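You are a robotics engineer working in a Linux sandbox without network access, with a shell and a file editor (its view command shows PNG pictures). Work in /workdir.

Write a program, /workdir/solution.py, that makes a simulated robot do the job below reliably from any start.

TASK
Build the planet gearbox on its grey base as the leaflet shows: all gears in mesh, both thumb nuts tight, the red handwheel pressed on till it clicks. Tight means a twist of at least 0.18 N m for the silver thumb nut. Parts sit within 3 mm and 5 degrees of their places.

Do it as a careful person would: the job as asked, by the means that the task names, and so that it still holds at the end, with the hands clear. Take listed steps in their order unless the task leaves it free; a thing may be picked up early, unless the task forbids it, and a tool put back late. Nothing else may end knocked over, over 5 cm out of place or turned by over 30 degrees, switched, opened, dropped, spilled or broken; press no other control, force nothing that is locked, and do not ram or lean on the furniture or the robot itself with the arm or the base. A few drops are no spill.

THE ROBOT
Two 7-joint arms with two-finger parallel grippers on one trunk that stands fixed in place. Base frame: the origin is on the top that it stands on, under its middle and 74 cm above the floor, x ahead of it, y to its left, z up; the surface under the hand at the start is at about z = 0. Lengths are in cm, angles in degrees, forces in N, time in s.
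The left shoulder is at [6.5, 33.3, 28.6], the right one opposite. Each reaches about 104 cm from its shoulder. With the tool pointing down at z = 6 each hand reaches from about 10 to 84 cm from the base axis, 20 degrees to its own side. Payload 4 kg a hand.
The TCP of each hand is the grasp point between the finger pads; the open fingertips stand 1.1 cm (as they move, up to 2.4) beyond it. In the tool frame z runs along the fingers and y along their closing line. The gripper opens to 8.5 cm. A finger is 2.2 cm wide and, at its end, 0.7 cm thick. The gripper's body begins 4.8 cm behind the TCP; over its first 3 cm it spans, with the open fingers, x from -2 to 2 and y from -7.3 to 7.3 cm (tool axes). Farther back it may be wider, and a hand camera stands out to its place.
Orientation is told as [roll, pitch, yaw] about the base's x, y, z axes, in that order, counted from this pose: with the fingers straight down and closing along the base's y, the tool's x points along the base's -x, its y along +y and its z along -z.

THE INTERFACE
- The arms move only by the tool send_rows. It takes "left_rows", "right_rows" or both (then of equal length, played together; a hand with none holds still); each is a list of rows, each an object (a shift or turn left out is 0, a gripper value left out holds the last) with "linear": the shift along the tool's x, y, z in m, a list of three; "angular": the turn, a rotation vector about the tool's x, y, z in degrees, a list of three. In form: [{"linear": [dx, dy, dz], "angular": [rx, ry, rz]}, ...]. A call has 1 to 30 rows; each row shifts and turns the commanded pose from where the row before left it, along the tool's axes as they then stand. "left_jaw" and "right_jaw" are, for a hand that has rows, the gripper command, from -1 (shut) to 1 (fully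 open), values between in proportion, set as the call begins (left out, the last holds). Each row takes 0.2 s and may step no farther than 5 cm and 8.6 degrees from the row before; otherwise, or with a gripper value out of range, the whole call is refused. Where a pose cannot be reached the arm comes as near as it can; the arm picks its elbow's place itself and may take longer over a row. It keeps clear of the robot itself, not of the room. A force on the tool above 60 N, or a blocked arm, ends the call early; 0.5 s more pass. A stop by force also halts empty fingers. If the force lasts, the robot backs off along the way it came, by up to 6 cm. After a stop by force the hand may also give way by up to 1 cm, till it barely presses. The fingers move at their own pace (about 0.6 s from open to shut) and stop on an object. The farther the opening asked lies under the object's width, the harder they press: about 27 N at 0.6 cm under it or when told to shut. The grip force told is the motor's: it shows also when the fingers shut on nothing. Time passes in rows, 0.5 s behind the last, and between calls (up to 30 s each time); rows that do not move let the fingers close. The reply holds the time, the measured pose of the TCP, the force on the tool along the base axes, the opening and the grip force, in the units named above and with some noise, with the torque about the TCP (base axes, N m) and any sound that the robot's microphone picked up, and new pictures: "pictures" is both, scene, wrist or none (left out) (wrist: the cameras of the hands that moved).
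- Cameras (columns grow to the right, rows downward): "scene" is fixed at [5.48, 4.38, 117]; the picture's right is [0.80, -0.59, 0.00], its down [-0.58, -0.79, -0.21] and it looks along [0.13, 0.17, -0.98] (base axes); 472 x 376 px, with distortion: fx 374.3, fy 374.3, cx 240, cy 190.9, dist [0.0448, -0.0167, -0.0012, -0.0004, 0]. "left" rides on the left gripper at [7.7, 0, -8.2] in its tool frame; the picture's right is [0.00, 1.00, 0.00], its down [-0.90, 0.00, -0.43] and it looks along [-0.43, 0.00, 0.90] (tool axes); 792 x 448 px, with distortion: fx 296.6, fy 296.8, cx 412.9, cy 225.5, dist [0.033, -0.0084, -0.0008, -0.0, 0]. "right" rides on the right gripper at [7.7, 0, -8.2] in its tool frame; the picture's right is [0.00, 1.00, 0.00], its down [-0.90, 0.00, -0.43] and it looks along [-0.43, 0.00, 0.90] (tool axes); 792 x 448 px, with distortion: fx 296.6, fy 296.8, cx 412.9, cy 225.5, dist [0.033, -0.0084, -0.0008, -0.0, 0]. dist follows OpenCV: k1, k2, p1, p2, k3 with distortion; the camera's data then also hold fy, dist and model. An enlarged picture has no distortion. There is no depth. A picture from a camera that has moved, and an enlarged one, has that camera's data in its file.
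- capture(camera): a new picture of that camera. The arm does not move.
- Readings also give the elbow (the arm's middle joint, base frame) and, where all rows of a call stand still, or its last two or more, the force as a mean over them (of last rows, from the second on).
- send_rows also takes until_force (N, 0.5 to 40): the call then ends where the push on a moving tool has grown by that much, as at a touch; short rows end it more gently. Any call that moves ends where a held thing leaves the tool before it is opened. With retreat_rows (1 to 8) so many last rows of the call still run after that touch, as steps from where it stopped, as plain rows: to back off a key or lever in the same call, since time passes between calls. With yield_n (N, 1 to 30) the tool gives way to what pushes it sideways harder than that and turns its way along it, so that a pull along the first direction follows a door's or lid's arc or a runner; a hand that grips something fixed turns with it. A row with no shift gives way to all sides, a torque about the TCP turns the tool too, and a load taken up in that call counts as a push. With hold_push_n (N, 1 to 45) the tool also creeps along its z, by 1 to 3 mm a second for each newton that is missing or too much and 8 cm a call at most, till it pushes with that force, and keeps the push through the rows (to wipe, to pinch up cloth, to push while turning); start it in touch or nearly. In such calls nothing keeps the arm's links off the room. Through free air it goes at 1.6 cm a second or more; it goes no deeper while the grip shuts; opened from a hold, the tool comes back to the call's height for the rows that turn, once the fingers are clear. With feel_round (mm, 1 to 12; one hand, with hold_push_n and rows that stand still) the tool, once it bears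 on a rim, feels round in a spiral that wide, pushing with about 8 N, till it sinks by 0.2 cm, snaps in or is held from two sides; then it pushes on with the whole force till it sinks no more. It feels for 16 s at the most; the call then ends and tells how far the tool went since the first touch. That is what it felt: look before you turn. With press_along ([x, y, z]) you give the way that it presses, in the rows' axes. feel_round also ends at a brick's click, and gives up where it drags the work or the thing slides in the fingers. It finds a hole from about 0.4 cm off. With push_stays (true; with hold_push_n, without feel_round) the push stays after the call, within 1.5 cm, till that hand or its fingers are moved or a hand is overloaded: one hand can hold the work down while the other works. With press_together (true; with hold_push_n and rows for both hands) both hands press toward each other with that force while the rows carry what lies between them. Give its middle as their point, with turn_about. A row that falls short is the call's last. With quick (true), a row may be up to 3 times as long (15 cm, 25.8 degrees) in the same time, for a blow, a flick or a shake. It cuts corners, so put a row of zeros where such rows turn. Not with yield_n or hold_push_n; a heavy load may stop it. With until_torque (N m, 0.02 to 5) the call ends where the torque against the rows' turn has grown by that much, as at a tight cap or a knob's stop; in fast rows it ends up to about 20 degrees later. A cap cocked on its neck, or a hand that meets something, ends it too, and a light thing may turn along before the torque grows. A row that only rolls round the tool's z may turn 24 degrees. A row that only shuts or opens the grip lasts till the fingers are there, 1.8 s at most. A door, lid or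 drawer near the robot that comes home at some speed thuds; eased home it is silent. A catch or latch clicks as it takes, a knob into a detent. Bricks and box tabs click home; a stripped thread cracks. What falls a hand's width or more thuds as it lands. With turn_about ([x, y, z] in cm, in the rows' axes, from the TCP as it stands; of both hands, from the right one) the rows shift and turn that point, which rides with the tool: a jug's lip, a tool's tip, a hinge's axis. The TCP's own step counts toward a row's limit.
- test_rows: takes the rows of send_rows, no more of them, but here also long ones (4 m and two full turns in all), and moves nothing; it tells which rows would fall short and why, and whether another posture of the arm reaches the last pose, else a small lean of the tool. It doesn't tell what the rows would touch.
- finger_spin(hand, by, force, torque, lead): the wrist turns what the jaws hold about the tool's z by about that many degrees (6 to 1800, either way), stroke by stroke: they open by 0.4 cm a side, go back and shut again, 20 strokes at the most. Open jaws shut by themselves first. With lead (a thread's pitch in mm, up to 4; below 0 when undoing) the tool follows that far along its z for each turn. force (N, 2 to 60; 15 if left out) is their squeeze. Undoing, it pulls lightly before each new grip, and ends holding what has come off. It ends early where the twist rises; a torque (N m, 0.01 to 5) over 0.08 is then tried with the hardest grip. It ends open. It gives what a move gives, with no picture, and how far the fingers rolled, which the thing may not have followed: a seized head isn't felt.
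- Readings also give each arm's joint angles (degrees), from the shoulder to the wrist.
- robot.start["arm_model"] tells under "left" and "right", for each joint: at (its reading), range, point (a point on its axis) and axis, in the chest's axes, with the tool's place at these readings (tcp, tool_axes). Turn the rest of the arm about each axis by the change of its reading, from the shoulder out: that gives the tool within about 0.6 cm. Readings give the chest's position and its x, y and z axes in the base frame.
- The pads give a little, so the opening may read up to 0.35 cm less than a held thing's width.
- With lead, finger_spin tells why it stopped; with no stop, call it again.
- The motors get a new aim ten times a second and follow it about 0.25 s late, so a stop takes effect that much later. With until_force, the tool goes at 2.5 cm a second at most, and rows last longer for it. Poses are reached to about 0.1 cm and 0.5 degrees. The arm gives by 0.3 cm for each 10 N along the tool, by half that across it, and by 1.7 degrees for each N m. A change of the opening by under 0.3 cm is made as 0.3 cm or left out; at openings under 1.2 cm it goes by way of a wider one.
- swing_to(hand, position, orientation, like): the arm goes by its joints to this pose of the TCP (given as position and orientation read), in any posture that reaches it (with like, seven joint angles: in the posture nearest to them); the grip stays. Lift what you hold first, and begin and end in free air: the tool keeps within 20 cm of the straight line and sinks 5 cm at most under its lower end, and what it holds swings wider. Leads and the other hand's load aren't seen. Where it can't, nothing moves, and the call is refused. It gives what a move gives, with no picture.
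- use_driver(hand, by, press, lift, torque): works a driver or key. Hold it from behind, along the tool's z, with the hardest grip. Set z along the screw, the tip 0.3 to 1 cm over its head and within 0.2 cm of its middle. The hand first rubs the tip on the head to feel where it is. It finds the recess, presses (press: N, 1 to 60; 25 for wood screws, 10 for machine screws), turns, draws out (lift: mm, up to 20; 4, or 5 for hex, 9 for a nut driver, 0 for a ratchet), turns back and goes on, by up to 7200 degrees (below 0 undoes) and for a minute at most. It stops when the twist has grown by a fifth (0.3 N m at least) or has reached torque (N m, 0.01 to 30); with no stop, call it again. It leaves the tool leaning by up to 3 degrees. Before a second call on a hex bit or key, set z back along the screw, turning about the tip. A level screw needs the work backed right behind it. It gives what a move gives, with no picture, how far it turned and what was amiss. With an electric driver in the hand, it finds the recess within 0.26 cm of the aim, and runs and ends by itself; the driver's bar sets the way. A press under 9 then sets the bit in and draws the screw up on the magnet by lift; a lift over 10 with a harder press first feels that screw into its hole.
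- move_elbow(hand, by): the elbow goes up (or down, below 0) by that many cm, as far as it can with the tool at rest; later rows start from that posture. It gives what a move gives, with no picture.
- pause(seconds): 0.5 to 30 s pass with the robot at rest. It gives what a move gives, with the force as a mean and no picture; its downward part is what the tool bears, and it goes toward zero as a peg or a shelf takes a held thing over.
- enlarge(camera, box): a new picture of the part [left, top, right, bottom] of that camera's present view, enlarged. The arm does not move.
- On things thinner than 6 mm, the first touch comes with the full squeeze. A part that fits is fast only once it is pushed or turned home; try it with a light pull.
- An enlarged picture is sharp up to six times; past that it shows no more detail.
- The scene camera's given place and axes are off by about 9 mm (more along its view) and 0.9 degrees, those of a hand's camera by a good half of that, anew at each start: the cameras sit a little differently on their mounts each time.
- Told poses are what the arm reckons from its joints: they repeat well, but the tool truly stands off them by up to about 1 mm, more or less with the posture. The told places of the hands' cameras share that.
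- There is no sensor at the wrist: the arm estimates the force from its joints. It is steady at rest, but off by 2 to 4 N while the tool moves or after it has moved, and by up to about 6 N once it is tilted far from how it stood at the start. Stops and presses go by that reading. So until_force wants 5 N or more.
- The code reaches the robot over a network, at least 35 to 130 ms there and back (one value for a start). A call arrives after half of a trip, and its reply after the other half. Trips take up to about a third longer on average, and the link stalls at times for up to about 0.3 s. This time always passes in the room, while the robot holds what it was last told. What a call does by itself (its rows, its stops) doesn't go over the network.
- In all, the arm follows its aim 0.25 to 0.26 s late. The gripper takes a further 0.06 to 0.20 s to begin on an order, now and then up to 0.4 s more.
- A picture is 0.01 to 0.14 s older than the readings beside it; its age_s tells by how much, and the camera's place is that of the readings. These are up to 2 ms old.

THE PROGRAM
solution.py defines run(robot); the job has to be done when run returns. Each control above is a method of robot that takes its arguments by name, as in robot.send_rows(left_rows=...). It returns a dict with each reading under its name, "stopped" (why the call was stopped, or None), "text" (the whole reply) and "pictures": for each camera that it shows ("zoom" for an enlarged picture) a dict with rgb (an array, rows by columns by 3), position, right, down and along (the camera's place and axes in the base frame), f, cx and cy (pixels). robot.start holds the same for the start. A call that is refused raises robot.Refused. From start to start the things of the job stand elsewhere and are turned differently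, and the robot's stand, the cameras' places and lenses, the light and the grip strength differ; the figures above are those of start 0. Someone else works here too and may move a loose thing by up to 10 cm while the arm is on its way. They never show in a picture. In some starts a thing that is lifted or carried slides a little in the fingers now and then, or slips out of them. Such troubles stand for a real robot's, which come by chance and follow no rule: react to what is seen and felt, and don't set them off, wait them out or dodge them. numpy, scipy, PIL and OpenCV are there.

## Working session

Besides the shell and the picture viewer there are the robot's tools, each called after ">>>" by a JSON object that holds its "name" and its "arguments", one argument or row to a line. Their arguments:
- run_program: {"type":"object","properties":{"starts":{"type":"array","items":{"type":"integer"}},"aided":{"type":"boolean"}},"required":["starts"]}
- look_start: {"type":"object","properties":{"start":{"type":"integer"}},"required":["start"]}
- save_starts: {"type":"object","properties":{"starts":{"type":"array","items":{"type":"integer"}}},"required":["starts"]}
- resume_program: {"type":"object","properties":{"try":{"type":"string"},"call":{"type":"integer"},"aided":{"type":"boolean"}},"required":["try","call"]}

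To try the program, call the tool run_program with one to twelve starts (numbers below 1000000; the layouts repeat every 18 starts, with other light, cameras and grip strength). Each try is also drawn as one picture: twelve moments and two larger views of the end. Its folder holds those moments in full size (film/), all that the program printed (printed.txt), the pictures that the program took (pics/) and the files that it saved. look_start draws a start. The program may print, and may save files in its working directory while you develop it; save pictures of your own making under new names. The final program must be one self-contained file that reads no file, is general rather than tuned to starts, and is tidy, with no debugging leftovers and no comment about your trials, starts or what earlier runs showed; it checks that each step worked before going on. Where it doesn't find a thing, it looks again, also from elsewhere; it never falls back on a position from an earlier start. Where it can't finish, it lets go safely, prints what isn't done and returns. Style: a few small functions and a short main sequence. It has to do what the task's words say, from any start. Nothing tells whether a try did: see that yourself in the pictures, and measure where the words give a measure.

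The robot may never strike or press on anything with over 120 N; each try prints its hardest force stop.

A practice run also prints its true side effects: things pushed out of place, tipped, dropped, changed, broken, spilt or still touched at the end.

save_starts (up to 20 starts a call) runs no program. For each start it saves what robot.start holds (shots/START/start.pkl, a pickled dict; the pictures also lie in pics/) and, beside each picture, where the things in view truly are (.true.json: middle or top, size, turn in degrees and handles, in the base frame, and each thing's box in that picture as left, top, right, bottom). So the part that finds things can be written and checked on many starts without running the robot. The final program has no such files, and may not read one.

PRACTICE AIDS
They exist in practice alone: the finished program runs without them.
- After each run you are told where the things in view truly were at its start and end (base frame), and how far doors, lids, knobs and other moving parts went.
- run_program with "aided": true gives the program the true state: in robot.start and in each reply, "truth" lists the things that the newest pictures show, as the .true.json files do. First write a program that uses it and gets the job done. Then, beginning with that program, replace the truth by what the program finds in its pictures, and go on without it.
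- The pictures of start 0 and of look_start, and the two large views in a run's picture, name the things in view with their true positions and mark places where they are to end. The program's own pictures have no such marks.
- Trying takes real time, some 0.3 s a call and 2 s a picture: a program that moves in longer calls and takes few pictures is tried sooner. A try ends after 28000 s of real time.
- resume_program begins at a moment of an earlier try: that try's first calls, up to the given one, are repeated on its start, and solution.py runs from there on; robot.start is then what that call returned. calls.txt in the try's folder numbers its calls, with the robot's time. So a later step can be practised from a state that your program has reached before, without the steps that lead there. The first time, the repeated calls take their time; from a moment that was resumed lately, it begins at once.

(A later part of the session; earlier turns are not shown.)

```bash
cd /workdir && cat src/a_shapes.py src/b_vision.py
```

```text
"""Builds the planet gearbox on its grey base, in the order of the leaflet.

Lengths are in cm and angles in degrees; a pose is a 4 x 4 matrix. Things are found by
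laying the edges of their shapes over enlarged pictures of the hand cameras.
"""
import random
from dataclasses import dataclass, replace
from itertools import islice, product

import cv2
import numpy as np
from numpy.linalg import inv, norm
from scipy.optimize import least_squares
from scipy.spatial import KDTree
from scipy.spatial.transform import Rotation


class Trouble(Exception):
    """A step did not work out."""


# ---------------------------------------------------------------- poses

def frame(at=(0, 0, 0), turn=(0, 0, 0)):
    pose = np.eye(4)
    pose[:3, :3] = Rotation.from_rotvec(np.asarray(turn, float), degrees=True).as_matrix()
    pose[:3, 3] = at
    return pose


def spin(angle):
    return frame(turn=(0, 0, angle))


def up(height):
    return frame((0, 0, height))


def apply(pose, points):
    return np.asarray(points, float) @ pose[:3, :3].T + pose[:3, 3]


def turn_of(pose):
    return Rotation.from_matrix(pose[:3, :3]).as_rotvec(degrees=True)


def bearing(vector):
    return np.degrees(np.arctan2(vector[1], vector[0]))


def lean_of(pose):
    return np.degrees(np.arccos(np.clip(pose[2, 2], -1, 1)))


def wrap(angle, period=360):
    return (angle + period / 2) % period - period / 2


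def polar(radius, angle):
    return np.stack([radius * np.cos(np.radians(angle)), radius * np.sin(np.radians(angle))], -1)


def unit(vectors):
    return vectors / (norm(vectors, axis=-1, keepdims=True) + 1e-12)


def grid(reach, step, axes=((1, 0, 0), (0, 1, 0))):
    ticks = np.arange(-round(reach / step), round(reach / step) + 1) * step
    return np.array(list(product(ticks, repeat=len(axes)))) @ np.array(axes, float)


# ---------------------------------------------------------------- shapes

def circle(radius, centre=(0, 0)):
    return polar(radius, np.arange(0, 360, 7.5)) + centre


def box(x0, x1, y0, y1):
    return np.array([(x0, y0), (x1, y0), (x1, y1), (x0, y1)], float)


def toothed(count, flank):
    """The outline of a gear; flank holds (radius, half width) from a tooth's root to its tip."""
    radius, half = np.array(flank).T
    side = np.degrees(np.arcsin(half / radius))
    angles = np.r_[-side, side[::-1]] + np.arange(count)[:, None] * 360 / count
    return polar(np.r_[radius, radius[::-1]], angles).reshape(-1, 2)


def along_outline(outline, step):
    """Evenly spaced points of a closed outline, and its direction at each."""
    sides = np.roll(outline, -1, 0) - outline
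    ends = np.cumsum(norm(sides, axis=1))
    way = np.arange(step / 2, ends[-1], step)
    k = np.searchsorted(ends, way)
    return outline[k] + sides[k] - unit(sides[k]) * (ends[k] - way)[:, None], unit(sides[k])


def at_height(points, z):
    return np.c_[points, np.full(len(points), z)]


class Solid:
    """A stack of prisms, each given as (its top, outline, outlines of holes or islands...)."""

    def __init__(self, bottom, *layers, step=0.14):
        self.levels = np.array([bottom] + [layer[0] for layer in layers], float)
        self.outlines = [layer[1:] for layer in layers]
        self.step = step
        self.radius = max(norm(o, axis=1).max() for group in self.outlines for o in group)
        self.middle = np.array([0, 0, (self.levels[0] + self.levels[-1]) / 2])
        self.size = np.hypot(self.radius, self.middle[2] - bottom)
        self.cell = self.radius / 250
        self.filled = np.zeros((len(layers) + 2, 512, 512), np.uint8)
        for mask, group in zip(self.filled[1:], self.outlines):
            cv2.fillPoly(mask, [np.int32(np.round(16 * (o / self.cell + 256))) for o in group], 1, shift=4)
        self.core = np.array([cv2.erode(mask, np.ones((3, 3))) for mask in self.filled])
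        self.rims, self.rim_ways = map(np.vstack, zip(*self.open_rims()))
        self.skin = np.vstack(list(self.face_points(max(0.4, 2.5 * step))))

    def prisms(self):
        return [(z0, z1, o) for z0, z1, group in zip(self.levels, self.levels[1:], self.outlines) for o in group]

    def holds(self, points, masks):
        column, row = np.moveaxis(np.clip(points[..., :2] / self.cell + 256.5, 0, 511).astype(int), -1, 0)
        return masks[np.searchsorted(self.levels, points[..., 2]), row, column] > 0

    def face_points(self, step):
        for z0, z1, outline in self.prisms():
            for z in np.linspace(z0, z1, int((z1 - z0) / step) + 2):
                yield at_height(along_outline(outline, step)[0], z)
        for z in self.levels[1:]:
            points = grid(self.radius, step) + (0, 0, z)
            yield points[self.holds(points - (0, 0, 0.01), self.filled) & ~self.holds(points + (0, 0, 0.01), self.filled)]

    def open_rims(self):
        for z0, z1, outline in self.prisms():
            points, ways = along_outline(outline, self.step)
            across = ways[:, ::-1] * [1, -1] * max(0.03, 1.6 * self.cell)
            if self.holds(at_height(points - across, (z0 + z1) / 2), self.filled).mean() < 0.5:
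                across = -across
            for z, beyond in ((z0, z0 - 0.01), (z1, z1 + 0.01)):
                bare = ~self.holds(at_height(points - across, beyond), self.filled)
                yield at_height(points, z)[bare], at_height(ways, 0)[bare]

    def edges(self, eye):
        """Points and directions of the rims, and of the upright edges that bound it as seen from eye."""
        points = [self.rims]
        for z0, z1, outline in self.prisms():
            sides, sight = np.roll(outline, -1, 0) - outline, eye[:2] - outline
            facing = sides[:, 0] * sight[:, 1] > sides[:, 1] * sight[:, 0]
            corners = outline[facing != np.roll(facing, 1)]
            step = self.step * norm(eye) / max(norm(eye[:2]), 0.1)
            points += [at_height(corners, z) for z in np.arange(z0 + step, z1 - step / 2, step)]
        points = np.vstack(points)
        return points, np.vstack([self.rim_ways, np.tile([0, 0, 1], (len(points) - len(self.rims), 1))])

    def hides(self, points, eye):
        """Whether the solid is in the way from each of the points to the eye."""
        rays = unit(eye - points)
        nearest = ((self.middle - points) * rays).sum(1)
        ends = np.sort((self.levels[[0, -1]] - points[:, 2:]) / (rays[:, 2:] + 1e-9))
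        enter = np.maximum(np.maximum(ends[:, 0], nearest - self.size), 0.12)
        leave = np.minimum(np.minimum(ends[:, 1], nearest + self.size), norm(eye - points, axis=1))
        hidden = (enter < leave) & (norm(points + nearest[:, None] * rays - self.middle, axis=1) < self.size)
        depths = np.linspace(enter[hidden], leave[hidden], 32, axis=1)[..., None]
        hidden[hidden] = self.holds(points[hidden, None] + rays[hidden, None] * depths, self.core).any(1)
        return hidden


GEAR = toothed(12, [(1.42, 0.185), (1.70, 0.215), (1.88, 0.175), (2.05, 0.09)])
RING_TEETH = toothed(36, [(5.20, 0.305), (5.72, 0.135)])
AXLE_SEATS = polar(3.6, np.array([0, 120, 240]))
STUD_SEATS = np.array([(0, -8.8), (0, 8.8)])
HALF_PLATE = np.array([(-3, 4.1), (-2.9, 4.32), (-2.7, 4.4), (-1.75, 4.42), (-1.6, 4.6), (-1.6, 9.3), (-1.5, 9.7),
                       (-1.2, 10), (-0.8, 10.1), (0.8, 10.1), (1.2, 10), (1.5, 9.7), (1.6, 9.3), (1.6, 4.5),
                       (1.7, 4.2), (4.6, 1.6), (4.75, 1.35), (4.8, 1.05)])
PLATE_OUTLINE = np.vstack([HALF_PLATE, HALF_PLATE[::-1] * [1, -1]])
BASE_END = np.array([(7.5, 10.5), (1.2, 10.5), (1.2, 12.7), (-1.2, 12.7), (-1.2, 10.5), (-7.5, 10.5)])
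BASE = Solid(-1.6, (-1.2, np.vstack([BASE_END, -BASE_END])),
             (-1, box(-7.5, 7.5, -10.5, 10.5), circle(0.5, (0, -11.5)), circle(0.5, (0, 11.5))),
             (0, box(-7.5, 7.5, -10.5, 10.5), circle(0.6), *[circle(0.6, c) for c in AXLE_SEATS]),
             (4.55, *[circle(0.39, c) for c in STUD_SEATS]), (4.7, *[circle(0.3, c) for c in STUD_SEATS]), step=0.3)
BASE_HEIGHT = 1.6
POST = Solid(0, (50, circle(5.5)), step=0.8)
LEAFLET = Solid(-21, (21, np.array([(-9.65, 0), (9.65, 0), (5.1, 26.5)])), step=0.6)
MAST = Solid(0, (4, circle(5.8)), (9.9, box(-12, 7.3, -3.2, 3.2)), (50, box(-20, 1.5, -3.2, 3.2)), step=0.5)
FIXTURES = dict(base=BASE, post=POST, mast=MAST, leaflet=LEAFLET)
SHAPES = dict(
    axle=Solid(0, (0.2, circle(0.45)), (4.4, circle(0.6)), (4.6, circle(0.45)), step=0.1),
    sun=Solid(0, (0.2, circle(0.45)), (1, circle(0.6)), (2.2, GEAR), (6.3, circle(0.6)), (6.5, circle(0.45))),
    planet=Solid(0, (1.2, GEAR, circle(0.64)), (2.4, circle(1.04), circle(0.64))),
    ring=Solid(0, (1.4, circle(6.9), RING_TEETH), step=0.2),
    spacer=Solid(0, (2.5, circle(1), circle(0.46)), step=0.1),
    plate=Solid(0, (0.9, PLATE_OUTLINE, circle(0.92), *[circle(0.64, c) for c in AXLE_SEATS],
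                    *[circle(0.45, c) for c in STUD_SEATS]), step=0.25),
    bush=Solid(0, (0.9, circle(0.88), circle(0.63)), (1.7, circle(1.3), circle(0.63)), step=0.1),
    nut=Solid(0, (0.6, circle(0.9), circle(0.43)), (1.7, circle(1.38), circle(0.43)), step=0.1),
    wheel=Solid(0, (1, circle(1.05), circle(0.62)), (2.15, circle(2.17)), (2.38, circle(1.95)), (2.4, circle(1))),
    holder=Solid(0, (1.6, box(-2.5, 2.5, -10, 10), *[circle(0.65, (0, y)) for y in (-6.6, -0.6, 3.6, 7.8)]), step=0.3),
)


@dataclass(eq=False)
class Thing:
    kind: str
    pose: np.ndarray
    fitted: bool = False
    score: float = 1.0
    solid: Solid = None

    def __post_init__(self):
        self.solid = self.solid or {**SHAPES, **FIXTURES}[self.kind]

    @property
    def middle(self):
        return apply(self.pose, self.solid.middle)

    @property
    def skin(self):
        return apply(self.pose, self.solid.skin)

    def hides(self, points, eye):
        return self.solid.hides(apply(inv(self.pose), points), apply(inv(self.pose), eye))


# ---------------------------------------------------------------- pictures

class View:
    """An enlarged picture, the pose of its camera, and the things that may hide others in it."""

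    def __init__(self, picture, mount_error, screens=()):
        self.rgb, self.focus = picture["rgb"], picture["f"]
        self.centre = np.array([picture["cx"], picture["cy"]])
        self.told = camera_pose(picture)
        self.pose = self.told @ mount_error
        self.screens = list(screens)
        self.limit = np.array(self.rgb.shape[1::-1]) - 1
        logs = np.log(cv2.GaussianBlur(self.rgb.astype(np.float32), (0, 0), 0.9) + 20)
        self.tones = np.dstack([logs.mean(2), 1.5 * (logs[..., 0] - logs[..., 1]), logs[..., 2] - logs[..., 1]])
        self.explained = np.zeros(self.rgb.shape[:2], bool)
        self.maps = {}

    def pixels(self, points, camera=None):
        seen = apply(inv(self.pose if camera is None else camera), points)
        return self.centre + self.focus * seen[..., :2] / np.maximum(seen[..., 2:], 0.1)

    def ground(self, pixels, height=0.0):
        rays = (pixels - self.centre) / self.focus @ self.pose[:3, :2].T + self.pose[:3, 2]
        return self.pose[:3, 3] + rays * (height - self.pose[2, 3]) / np.minimum(rays[..., 2:], -0.01)

    def scale(self, point):
        """Pixels to a cm at a point."""
        return self.focus / max(apply(inv(self.pose), point)[2], 0.1)

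    def shows(self, points, margin=4):
        pixels = self.pixels(points)
        shown = ((pixels > margin) & (pixels < self.limit - margin)).all(1)
        for thing in self.screens:
            shown[shown] = ~thing.hides(points[shown], self.pose[:3, 3])
        return shown

    def edges_of(self, solid, pose):
        """The solid's edge points in sight (own frame), their pixels and normals, and what share they are of those that face the camera."""
        eye = apply(inv(pose), self.pose[:3, 3])
        points, ways = solid.edges(eye)
        facing = np.flatnonzero(~solid.hides(points, eye))
        shown = facing[self.shows(apply(pose, points[facing]))]
        pixels, further = (self.pixels(apply(pose, points[shown] + step * ways[shown])) for step in (0, 0.01))
        return points[shown], pixels, unit(further - pixels)[:, ::-1] * [1, -1], len(shown) / len(facing)

    def nearest_edges(self, pixels, normals, reach):
        """How far along each normal the picture has an edge, and how clear that is (0 to 1)."""
        steps = np.arange(-reach - 2, reach + 3)
        profile = 0
        for aside in (-1.5, 0, 1.5):
            at = np.float32((pixels + aside * normals[:, ::-1] * [1, -1])[:, None] + steps[:, None] * normals[:, None])
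            profile += cv2.remap(self.tones, at[..., 0], at[..., 1], cv2.INTER_CUBIC, None, cv2.BORDER_REPLICATE) / 3
        slope = norm(profile[:, 2:] - profile[:, :-2], axis=2) / 2
        before, here, after = slope[:, :-2], slope[:, 1:-1], slope[:, 2:]
        merit = ((here >= before) & (here >= after)) * np.sqrt(here) * np.exp(-0.5 * (steps[2:-2] / reach) ** 2)
        best = np.arange(len(pixels)), merit.argmax(1)
        fine = (before - after)[best] / np.minimum(2 * (before - 2 * here + after)[best], -1e-6)
        clear = np.clip((here[best] - 0.005) / 0.012, 0, 1) * (merit[best] > 0)
        return steps[2:-2][best[1]] + np.clip(fine, -0.5, 0.5), clear

    def disregard(self, things, pixels):
        """Takes the edges of known things, so many pixels wide, for explained."""
        for thing in things:
            self.explained[tuple(self.edges_of(thing.solid, thing.pose)[1].astype(int).T[::-1])] = True
        self.explained = widen(self.explained, pixels) > 0

    def edge_field(self):
        """For each pixel: how strong an edge is there, and the cosine and sine of twice its direction."""
        dx, dy = (cv2.Sobel(self.tones, -1, *order, scale=1 / 8) for order in ((1, 0), (0, 1)))
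        cos2, sin2 = (cv2.GaussianBlur(a.sum(2), (0, 0), 1.2) for a in (dx * dx - dy * dy, 2 * dx * dy))
        power = np.hypot(cos2, sin2) + 1e-12
        return np.sqrt(power) * ~self.explained, cos2 / power, sin2 / power

    def edge_maps(self, spread):
        """For eight directions: how clearly an edge runs across that direction within spread pixels."""
        if spread not in self.maps:
            strength, cos2, sin2 = self.edge_field()
            clear = np.clip((strength - max(0.004, 1.6 * np.median(strength))) / 0.012, 0, 1)
            maps = [clear * np.maximum(c * cos2 + s * sin2, 0) ** 2 for c, s in polar(1, np.arange(8) * 45)]
            self.maps[spread] = np.array([cv2.blur(widen(m, spread), (spread + 1 | 1,) * 2) for m in maps])
        return self.maps[spread]

    def agreement(self, solid, pose, shifts=np.zeros((1, 3)), tolerance=0.04):
        """How well the picture bears out the solid's edges (0 to 1), for each shift of the pose. Each direction counts alike."""
        _, pixels, normals, in_sight = self.edges_of(solid, pose)
        if len(pixels) < 12:
            return np.zeros(len(shifts))
        some = np.unique(np.linspace(0, len(pixels) - 1, 160).astype(int))
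        direction = np.round(bearing(normals[some].T) / 22.5).astype(int) % 8
        weights = 1 / (np.bincount(direction // 2)[direction // 2] + 0.1 * len(some))
        middle = apply(pose, solid.middle)
        maps = self.edge_maps(int(np.ceil(tolerance * self.scale(middle) / 2) * 2))
        moved = pixels[some] + (self.pixels(middle + shifts) - self.pixels(middle))[:, None]
        column, row = np.clip(moved + 0.5, 0, self.limit).astype(int).T
        return min(1, in_sight / 0.7) * np.average(maps[direction[:, None], row, column], axis=0, weights=weights)


def widen(image, reach):
    return cv2.dilate(np.float32(image), cv2.getStructuringElement(cv2.MORPH_ELLIPSE, (2 * reach + 1,) * 2))


def camera_pose(picture):
    axes = Rotation.from_matrix(np.c_[picture["right"], picture["down"], picture["along"]])
    return frame(picture["position"], axes.as_rotvec(degrees=True))


def likely_poses(views, solid, poses, shifts, tolerance, count):
    """The few poses, each at its best shift, that agree most with the pictures."""
    found = []
    for pose in poses:
        scores = sum(view.agreement(solid, pose, shifts, tolerance) for view in views)
        found.append((scores.max(), frame(shifts[scores.argmax()]) @ pose))
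    return [pose for _, pose in sorted(found, key=lambda pair: -pair[0])[:count]]


def fit_edges(views, solid, model, leeway, reaches):
    """Fits the numbers of model(numbers) -> (pose, camera mount error or None); leeway is how far each may stray."""
    numbers, stiffness = np.zeros(len(leeway)), np.diag(1 / np.square(leeway))

    def misfit(values):
        pose, error = model(values)
        return np.concatenate([((view.pixels(apply(pose, points), None if error is None else view.told @ error)
                                 - goals) * normals).sum(1) / slack for view, points, goals, normals, slack, _ in matches])

    for reach in reaches:
        pose, error = model(numbers)
        matches = []
        for view in views:
            view.pose = view.pose if error is None else view.told @ error
            points, pixels, normals, _ = view.edges_of(solid, pose)
            if len(points) < 12:
                return numbers
            span = max(3, round(reach * view.scale(apply(pose, solid.middle))))
            offsets, clear = view.nearest_edges(pixels, normals, span)
            matches.append((view, points, pixels + offsets[:, None] * normals, normals, max(1, span / 4), clear))
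        clear, miss = np.concatenate([match[-1] for match in matches]), misfit(numbers)
        slopes = np.array([(misfit(numbers + nudge) - miss) / 1e-3 for nudge in 1e-3 * np.eye(len(numbers))]).T
        change = np.zeros(len(numbers))
        for power in (1, 1, 1, 2, 2, 2):
            weighted = slopes.T * clear / (1 + (miss + slopes @ change) ** 2) ** power
            change = -np.linalg.solve(weighted @ slopes + stiffness, weighted @ miss + stiffness @ numbers)
        numbers = numbers + change
    return numbers


def refine(views, solid, pose, leeway, axes=np.eye(4), reaches=(0.25, 0.15, 0.1, 0.06, 0.04)):
    """The pose that fits best, and its score in the worst picture. leeway: shifts along and turns about the axes, then its own spin."""
    pivot = axes.copy()
    pivot[:3, 3] = apply(pose, solid.middle)

    def model(numbers):
        return pivot @ frame(numbers[:3], numbers[3:6]) @ inv(pivot) @ pose @ spin(numbers[6]), None

    fitted = model(fit_edges(views, solid, model, np.maximum(leeway, 1e-4), reaches))[0]
    return fitted, min(view.agreement(solid, fitted)[0] for view in views)
```

```bash
cd /workdir && cat src/c_arm.py src/d_bench.py src/e_base.py
```

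```text
# ---------------------------------------------------------------- the arms

DOWN = frame(turn=(180, 0, 0))
OPEN = 8.5


def tool_pose(at, heading, tilt=0):
    """Fingers down, the camera on the side of heading; tilt swings the fingers away from that side."""
    return frame(at) @ spin(heading) @ pitch(tilt) @ DOWN


def pitch(angle):
    return frame(turn=(0, angle, 0))


def fingertip(gap):
    """How far the fingertips stand beyond the TCP."""
    return np.sqrt(5.75 ** 2 - (gap / 2 - 0.55) ** 2) - 3.3


def hand_boxes(gap):
    """The room that the hand takes, as (low corner, high corner) in the tool frame; y stands for both sides."""
    tip, pad = fingertip(gap), gap / 2
    return np.array([[(-1.1, pad, tip - 1.2), (1.1, pad + 0.8, tip)], [(-1.2, pad, tip - 3.8), (1.2, pad + 1.5, tip - 1.2)],
                     [(-2, pad, -4.8), (2, pad + 3.5, tip - 3.8)], [(-2.3, 0, -7.8), (2.3, 7.6, -4.5)],
                     [(-6.3, 0, -38), (6.3, 7.6, -7.8)], [(2, 0, -14), (11.3, 4.2, -6)]])


def from_boxes(boxes, points):
    """How far points of the tool frame keep from the boxes, up to 3 cm; below 0 if they are inside."""
    points = points[(abs(points - (0, 0, -14)) < (16, 16, 26)).all(1)]
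    points[:, 1] = abs(points[:, 1])
    outside = np.maximum(boxes[:, :1] - points, points - boxes[:, 1:])
    return (norm(np.maximum(outside, 0), axis=2) + np.minimum(outside.max(2), 0)).min(initial=3)


def fingers_solid(gap):
    tip, pad = fingertip(gap), max(gap / 2, 0.05)
    return Solid(-8, *[(z, box(-x, x, pad, pad + y), box(-x, x, -pad - y, -pad))
                       for z, x, y in ((tip - 3.8, 2, 5), (tip - 1.2, 1.15, 1.5), (tip + 0.05, 1.15, 0.9))], step=2)


def between(start, goal, share):
    pose = start @ frame(turn=turn_of(inv(start) @ goal) * share)
    pose[:3, 3] += (goal - start)[:3, 3] * share
    return pose


class Hand:
    def __init__(self, robot, name, readings):
        self.robot, self.name, self.readings = robot, name, readings
        model = robot.start["arm_model"][name]
        joints = np.array(model["point"] + [model["tcp"]]) + robot.start["chest position"]
        self.shoulder = np.r_[joints[0, :2], joints[1, 2]]
        self.links = norm(joints[[3, 5, 7]] - joints[[1, 3, 5]], axis=1)
        self.side = np.sign(model["axis"][0][2])
        self.lens = robot.start["pictures"][name]
        self.mount = inv(self.pose) @ camera_pose(self.lens)
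        self.mount_error = np.eye(4)
        self.base = None
        self.load, self.width = None, 0
        self.heard = ""

    def read(self, what):
        return np.array(self.readings[f"{self.name}_{what}"], float)

    @property
    def pose(self):
        turn = Rotation.from_euler("xyz", self.read("orientation"), degrees=True).as_rotvec(degrees=True)
        return frame(self.read("position"), turn) @ DOWN @ spin(180)

    @property
    def gap(self):
        return float(self.read("finger_gap"))

    def call(self, control, **arguments):
        try:
            reply = getattr(self.robot, control)(**arguments)
        except self.robot.Refused as refusal:
            raise Trouble(f"{control} was refused: {refusal}") from None
        self.readings.update(reply)
        self.heard += str(reply.get("heard", ""))
        return reply

    def posture(self, tool):
        """The arm's angles for a tool pose with the elbow straight up: swivel, stoop, bend, twist, nod and roll."""
        upper, fore, last = self.links
        wrist = apply(tool, (0, 0, -last)) - self.shoulder
        bend = np.degrees(np.arccos(np.clip((wrist @ wrist - upper ** 2 - fore ** 2) / (2 * upper * fore), -1, 1)))
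        stoop = bearing((wrist[2], norm(wrist[:2]))) - bearing(polar(fore, bend) + (upper, 0))
        rest = inv(spin(bearing(wrist)) @ pitch(stoop + bend)) @ tool
        return np.array([bearing(wrist), stoop, bend, bearing(rest[:2, 2]), lean_of(rest), bearing(rest[2, :2] * [1, -1])])

    def slack(self, tool):
        """By how many degrees the arm stays within its ranges at a tool pose."""
        angles = self.posture(tool)
        return min(*(angles - (-115, -40, 18, -120, 12, -162)), *((115, 90, 141, 120, 112, 162) - angles))

    def limbs(self, angles):
        """The frames of the elbow, the wrist and the tool at the arm's angles."""
        swivel, stoop, bend, twist, nod, roll = angles
        elbow = frame(self.shoulder) @ spin(swivel) @ pitch(stoop) @ up(self.links[0])
        wrist = elbow @ pitch(bend) @ up(self.links[1])
        return np.array([elbow, wrist, wrist @ spin(twist) @ pitch(nod) @ spin(roll + 180) @ up(self.links[2])])

    def arc(self, start, goal, step):
        """Poses at most step cm apart that lead round the shoulder from start to goal."""
        ends = [pose[:3, 3] - self.shoulder for pose in (start, goal)]
        ends = np.array([[norm(end[:2]), bearing(end), end[2], *self.posture(pose)] for end, pose in zip(ends, (start, goal))])
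        length = norm((ends[1] - ends[0])[:3] * (1, np.radians(ends[:, 0].max()), 1))
        count = int(max(length, *abs(ends[1] - ends[0])[6:] * (0.6, 0.6, 0.1)) / step) + 1
        stations = np.linspace(*ends, count + 1)[1:]
        poses = [self.limbs(station[3:])[2] for station in stations]
        for pose, (out, angle, z) in zip(poses, stations[:, :3]):
            pose[:3, 3] = self.shoulder + np.r_[polar(out, angle), z]
        return poses

    def sweep(self, start, goal):
        """The poses that the tool passes when the joints turn evenly from start to goal."""
        ends = self.posture(start), self.posture(goal)
        count = int(max(norm((goal - start)[:3, 3]) / 1.5, abs(ends[1] - ends[0]).max() / 10)) + 2
        return [self.limbs(angles)[2] for angles in np.linspace(*ends, count)[1:]]

    def send(self, rows, **options):
        if "gap" in options:
            options[f"{self.name}_jaw"] = float(np.clip(2 * options.pop("gap") / OPEN - 1, -1, 1))
        return self.call("send_rows", **{f"{self.name}_rows": rows}, **options)

    def follow(self, poses, **options):
        """Goes through the poses, a row to each."""
        steps = [inv(a) @ b for a, b in zip([self.pose] + poses, poses)]
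        rows = [dict(linear=(step[:3, 3] / 100).tolist(), angular=turn_of(step).tolist()) for step in steps]
        for first in range(0, len(rows), 28):
            reply = self.send(rows[first:first + 28] + [{}] * 2, **options)
            if reply["stopped"]:
                break
        return reply

    def move(self, goal, step=1.5, **options):
        """Goes straight to a pose nearby, at most step cm to a row."""
        start = self.pose
        count = int(max(norm((goal - start)[:3, 3]) / step, norm(turn_of(inv(start) @ goal)) / 6)) + 1
        return self.follow([between(start, goal, (k + 1) / count) for k in range(count)], **options)

    def swing(self, goal):
        """Goes to a pose by the joints, and ends with the elbow straight up."""
        swivel, stoop, bend, twist, nod, roll = self.posture(goal)
        like = [self.side * swivel, stoop, 0, bend, -self.side * twist, nod, -self.side * roll]
        turn = Rotation.from_matrix((goal @ spin(180) @ DOWN)[:3, :3]).as_euler("xyz", degrees=True)
        try:
            return self.call("swing_to", hand=self.name, position=goal[:3, 3].tolist(), orientation=turn.tolist(),
                             like=np.array(like).tolist())
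        except Trouble as refusal:
            log('REFUSED', refusal)
            return self.follow(self.arc(self.pose, goal, 0.6))

    def set_gap(self, gap):
        return self.send([{}] * 4, gap=gap)

    def look(self, point, size, screens=()):
        """An enlarged picture that shows about size cm round a point."""
        self.call("pause", seconds=0.5)
        seen = apply(inv(self.pose @ self.mount @ self.mount_error), point)
        limit = np.array(self.lens["rgb"].shape[1::-1])
        half = np.clip(size / 2 * self.lens["f"] / seen[2], limit[1] / 12, limit[1] / 2.2) * limit / limit[1]
        centre = np.clip(self.lens["f"] * seen[:2] / seen[2] + (self.lens["cx"], self.lens["cy"]), half, limit - half)
        reply = self.call("enlarge", camera=self.name, box=np.r_[centre - half, centre + half].astype(int).tolist())
        return View(reply["pictures"]["zoom"], self.mount_error, [Thing("fingers", self.pose, solid=fingers_solid(self.gap)), *screens])


# ---------------------------------------------------------------- the bench, and ways across it

BENCH = np.array([40, 60])
PARK_HEIGHT = 48
CHANCE = random.Random(0)


class Bench:
    """What is known of the bench: the base stands in its middle, and walls rise at its far and left edges."""

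    def __init__(self, hands, base):
        self.hands, self.base = hands, base
        self.things = [Thing("base", base), Thing("mast", frame()), *[Thing("post", frame((*hand.shoulder[:2], 0))) for hand in hands],
                       *[Thing("leaflet", self.leaflet_at(23, y, 0)) for y in (-12, 12)]]
        self.last_seen = base[:3, 3]

    def leaflet_at(self, x, y, angle):
        return self.base @ frame((x, y, -BASE_HEIGHT)) @ spin(angle) @ frame(turn=(90, 0, 0))

    def forget(self, thing):
        self.things.remove(thing)
        self.last_seen = thing.middle

    def loose(self, kind):
        return [thing for thing in self.things if thing.kind == kind and not thing.fitted]

    def fitted(self, kind):
        return [thing for thing in self.things if thing.kind == kind and thing.fitted]

    def lacks(self, kind):
        """Whether a part of this kind is still missing, or has not been made out for sure."""
        return sum(thing.kind == kind and thing.score > SURE for thing in self.things) < KINDS[kind].count

    def note(self, thing):
        """Adds a thing that was seen; where that makes too many of its kind, the least sure one goes."""
        self.things = [other for other in self.things if other not in self.loose(thing.kind) or norm(other.middle - thing.middle) > 1.5]
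        self.things.append(thing)
        if len(self.loose(thing.kind) + self.fitted(thing.kind)) > KINDS[thing.kind].count:
            self.things.remove(min(self.loose(thing.kind), key=lambda other: other.score))

    def screens(self, part):
        """The things that may hide some of a part."""
        return [thing for thing in self.things if thing is not part and norm((thing.middle - part.middle)[:2]) < thing.solid.size + 12]

    def tall(self):
        return [thing for thing in self.things if thing.kind in ("post", "mast", "leaflet")]

    def obstacles(self, hand, but=()):
        waiting = [apply(other.pose @ up(-48), POST.skin * (1.6, 1.6, 1)) for other in self.hands
                   if other is not hand and parked(other)]
        return np.vstack(waiting + [thing.skin for thing in self.things if thing not in but])

    def within(self, points, margin):
        return (abs(apply(inv(self.base), points)[..., :2]) < BENCH - margin).all(-1)

    def spots(self, step, margin):
        """Points all over the bench's top."""
        spots = apply(self.base, grid(BENCH.max(), step) - (0, 0, BASE_HEIGHT))
        return spots[self.within(spots, margin)]

    def from_walls(self, points):
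        return (BENCH - apply(inv(self.base), points)[:, :2]).min()

    def clearance(self, hand, tool, gap, obstacles, load=None):
        """How far the arm at a tool pose keeps from the room; load holds the points of a part in the tool frame."""
        boxes = hand_boxes(gap)
        if load is not None:
            boxes = np.r_[boxes, [[load.min(0) * (1, 0, 1), np.where((0, 1, 0), abs(load).max(0), load.max(0))]]]
        corners = np.array([corner for low, high in boxes for corner in product(*zip(low, high))])
        corners = apply(tool, np.vstack([corners, corners * (1, -1, 1)]))
        elbow_room = 4 * (self.from_walls(hand.limbs(hand.posture(tool))[:2, :3, 3]) - 7)
        return min(from_boxes(boxes, apply(inv(tool), obstacles)), self.from_walls(corners), 10 * corners[:, 2].min(), elbow_room)

    def allows(self, hand, tool, gap, obstacles, margin, load=None):
        return hand.slack(tool) > 0 and self.clearance(hand, tool, gap, obstacles, load) > margin


def room_round(spots, things):
    """How far each spot is from the nearest of the things, seen from above."""
    return KDTree(np.vstack([thing.skin[:, :2] for thing in things])).query(spots[:, :2])[0]


def raised(pose, height):
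    return up(max(0, height - pose[2, 3])) @ pose


def legs(hand, corners):
    """Splits a way into (start, goal, straight): it goes straight where it only rises or sinks a little, else by the joints."""
    for start, goal in zip(corners, corners[1:]):
        upright, rise = np.allclose(start[:2], goal[:2]), abs(goal[2, 3] - start[2, 3])
        poses = [start] + ([] if upright and rise < 0.01 else hand.arc(start, goal, 10 if upright else 18))
        yield from ((a, b, upright and rise < 10) for a, b in zip(poses, poses[1:]))


def detour(start, goal, free):
    """Corners that lead round the tall things, or None: short moves are tried by chance from both ends until two can be joined."""
    ways = [[[start]], [[goal]]]
    for end in [0, 1] * 150:
        way, other = CHANCE.choice(ways[end]), CHANCE.choice(ways[1 - end][-3:])
        upright = tool_pose(way[-1][:3, 3], bearing(way[-1][:, 1]) + 90 + CHANCE.gauss(0, 60))
        pose = frame((CHANCE.gauss(0, 7), CHANCE.gauss(0, 7), 0)) @ between(way[-1], upright, CHANCE.random())
        if free([way[-1], pose]):
            ways[end].append(way + [pose])
            if free([pose, other[-1]]):
                return (way + [pose] + other[::-1])[::1 - 2 * end]
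    return None


def route(bench, hand, goal):
    """The corners of a free way to goal, or None: up, across and down."""
    start, obstacles, gap = hand.pose, bench.obstacles(hand), hand.gap

    def free(corners, margin=0.4, load=hand.load and hand.load.skin):
        return all(hand.slack(pose) > -3 and bench.clearance(hand, pose, gap, obstacles, load) > margin
                   for a, b, straight in legs(hand, corners) for pose in (hand.arc(a, b, 1.5) if straight else hand.sweep(a, b)))

    heights = [height for height in (0, 8, 10, 12, 14, 16, 19, 24, 31, 38)
               if free([start, raised(start, height)], -0.5, None) and free([raised(goal, height), goal], 0, None)]
    for margin, height in product((2, 0.8), heights):
        across = [raised(start, height), raised(goal, height)]
        if free(across, margin):
            return [start, *across, goal]
    height = min(heights, key=lambda height: abs(height - 19), default=0)
    across = heights and detour(raised(start, height), raised(goal, height), free)
    log('DETOUR', hand.name, len(across or []), len(heights))
    return [start, *across, goal] if across else None


def go(hand, corners):
    for _, pose, straight in legs(hand, corners):
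        reply = hand.move(pose) if straight else hand.swing(pose)
        if reply["stopped"] or norm(hand.read("wrist_force")) > 15:
            raise Trouble(f"the {hand.name} hand was stopped on its way")


def visit(bench, hand, poses):
    """Brings a hand to the first of the poses that it has a way to, with the other hand parked; False if there is none."""
    for pose in islice(poses, 8):
        if route(bench, hand, pose):
            for other in bench.hands:
                if other is not hand and not parked(other):
                    park(bench, other)
            corners = route(bench, hand, pose)
            if corners:
                go(hand, corners)
                return True
    return False


def travel(bench, hand, goal):
    if not visit(bench, hand, [goal]):
        raise Trouble(f"the {hand.name} hand has no free way")


def parked(hand):
    return hand.pose[2, 3] > PARK_HEIGHT - 2


def park(bench, hand):
    """Lifts a hand high, as far out to its own side as the wall lets it."""
    obstacles = bench.obstacles(hand)
    for angle in np.sign(hand.shoulder[1]) * np.arange(60, -30, -6):
        goal = tool_pose((*hand.shoulder[:2] + polar(42, angle), PARK_HEIGHT), angle)
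        corners = bench.allows(hand, goal, OPEN, obstacles, 2.5) and route(bench, hand, goal)
        if corners:
            return go(hand, corners)
    raise Trouble(f"the {hand.name} hand has no place to wait")


# ---------------------------------------------------------------- the base, the cameras' true places and the leaflet

def base_in(view):
    """The pose of the base in a wide view, or None: it is the dark patch that its edges fit."""
    grey = cv2.medianBlur(view.rgb[..., 1], 15)
    depth = cv2.distanceTransform(np.pad(np.uint8(grey < 0.68 * np.percentile(grey, 75)), 1), cv2.DIST_L2, 5)[1:-1, 1:-1]
    for _ in range(4):
        _, radius, _, pixel = cv2.minMaxLoc(depth)
        cv2.circle(depth, pixel, int(2 * radius) + 1, 0, -1)
        guesses = [frame(view.ground(pixel, BASE_HEIGHT)) @ spin(angle) for angle in range(0, 360, 3)]
        pose, score = max((refine([view], BASE, guess, (2, 2, 2, 1, 1, 0, 5), reaches=(0.6, 0.4, 0.3, 0.2, 0.1))
                           for guess in likely_poses([view], BASE, guesses, grid(5, 0.3), 0.25, 6)), key=lambda fit: fit[1])
        if score > 0.7:
            return frame(view.ground(view.pixels(pose[:3, 3]), BASE_HEIGHT)) @ spin(bearing(pose[:, 0]))
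    return None


def find_base(hands):
    """Raises both hands in front of the robot and looks down for the base."""
    for hand in hands:
        hand.move(raised(hand.pose, 38), step=3)
    for hand in sorted(hands, key=lambda hand: -abs(hand.pose[1, 3])):
        hand.swing(tool_pose((36, 0.75 * hand.shoulder[1], 38), 0))
    for size, across, hand in product((42, 60), (0, 15, -15), hands):
        base = base_in(hand.look((30, hand.pose[1, 3] / 2 + across, 0), size))
        if base is not None:
            return base
    raise Trouble("the base is not to be seen")


def calibrate(bench, hand):
    """Looks at the base from all round, to learn where this hand's camera sits and where this hand has the base."""
    centre, views, seen = bench.base[:3, 3], [], []
    obstacles = bench.obstacles(hand)
    for turn, tilt, aside, back in ((-130, 0, 0, 15), (-65, 20, 2, 13), (0, 0, -3, 14), (65, -20, 3, 13), (130, 0, 0, 12), (40, 0, 0, 10)):
        poses = [tool_pose(centre, bearing(centre - hand.shoulder) + turn, tilt * share) @ frame((0, aside, -back))
                 for share in (1, -1, 0)]
        for pose in [pose for pose in poses if bench.allows(hand, pose, OPEN, obstacles, 2)][:1]:
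            travel(bench, hand, pose)
            view = hand.look(centre, 17)
            guess = likely_poses([view], BASE, [bench.base @ up(z) for z in range(-2, 3)], grid(3, 0.2), 0.2, 1)[0]
            base, score = refine([view], BASE, guess, (2, 2, 2, 2, 2, 0, 3), reaches=(0.6, 0.4, 0.3, 0.2, 0.1))
            if score > 0.5:
                views.append(view)
                seen.append(view.pixels(apply(base, BASE.rims[::20])))
    if len(views) < 4:
        raise Trouble(f"the {hand.name} camera does not make out the base")

    def model(numbers):
        return bench.base @ frame(numbers[:3], numbers[3:6]), frame(numbers[6:9], numbers[9:])

    def misfit(numbers):
        base, error = model(numbers)
        pixels = [view.pixels(apply(base, BASE.rims[::20]), view.told @ error) for view in views]
        return np.r_[np.ravel(np.subtract(pixels, seen)) / 3, numbers / leeway]

    leeway = np.array([3, 3, 0.01, 0.03, 0.03, 3, 0.8, 0.8, 1.5, 0.8, 0.8, 0.8])
    rough = least_squares(misfit, np.zeros(12), loss="soft_l1").x
    fine = fit_edges(views, BASE, lambda numbers: model(rough + numbers), leeway, (0.15, 0.1, 0.05, 0.05))
    hand.base, hand.mount_error = model(rough + fine)
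    bench.base = bench.things[0].pose = hand.base


def find_leaflet(bench):
    """Looks at the leaflet behind the base, and puts its true pose in place of the rough ones."""
    guesses = [bench.leaflet_at(26.5, y, angle) for y in range(-12, 13, 3) for angle in range(-10, 11)]
    for turn, tilt, hand in product((0, 15, -15), (30, 20), sorted(bench.hands, key=parked)):
        pose = bench.base @ tool_pose((4, 0, 34), 180 + turn, tilt)
        if bench.allows(hand, pose, OPEN, bench.obstacles(hand), 2) and visit(bench, hand, [pose]):
            view = hand.look(apply(bench.base, (24, 0, 8)), 55)
            guess = likely_poses([view], LEAFLET, guesses, grid(4, 0.15), 0.2, 1)[0]
            pose, score = refine([view], LEAFLET, guess, (1, 1, 0, 0, 0, 1, 0), reaches=(0.3, 0.3))
            log('LEAFLET', pose[:3, 3], bearing(pose[:, 0]), score)
            if score > 0.7:
                bench.things = [thing for thing in bench.things if thing.kind != "leaflet"] + [Thing("leaflet", pose)]
                return
```

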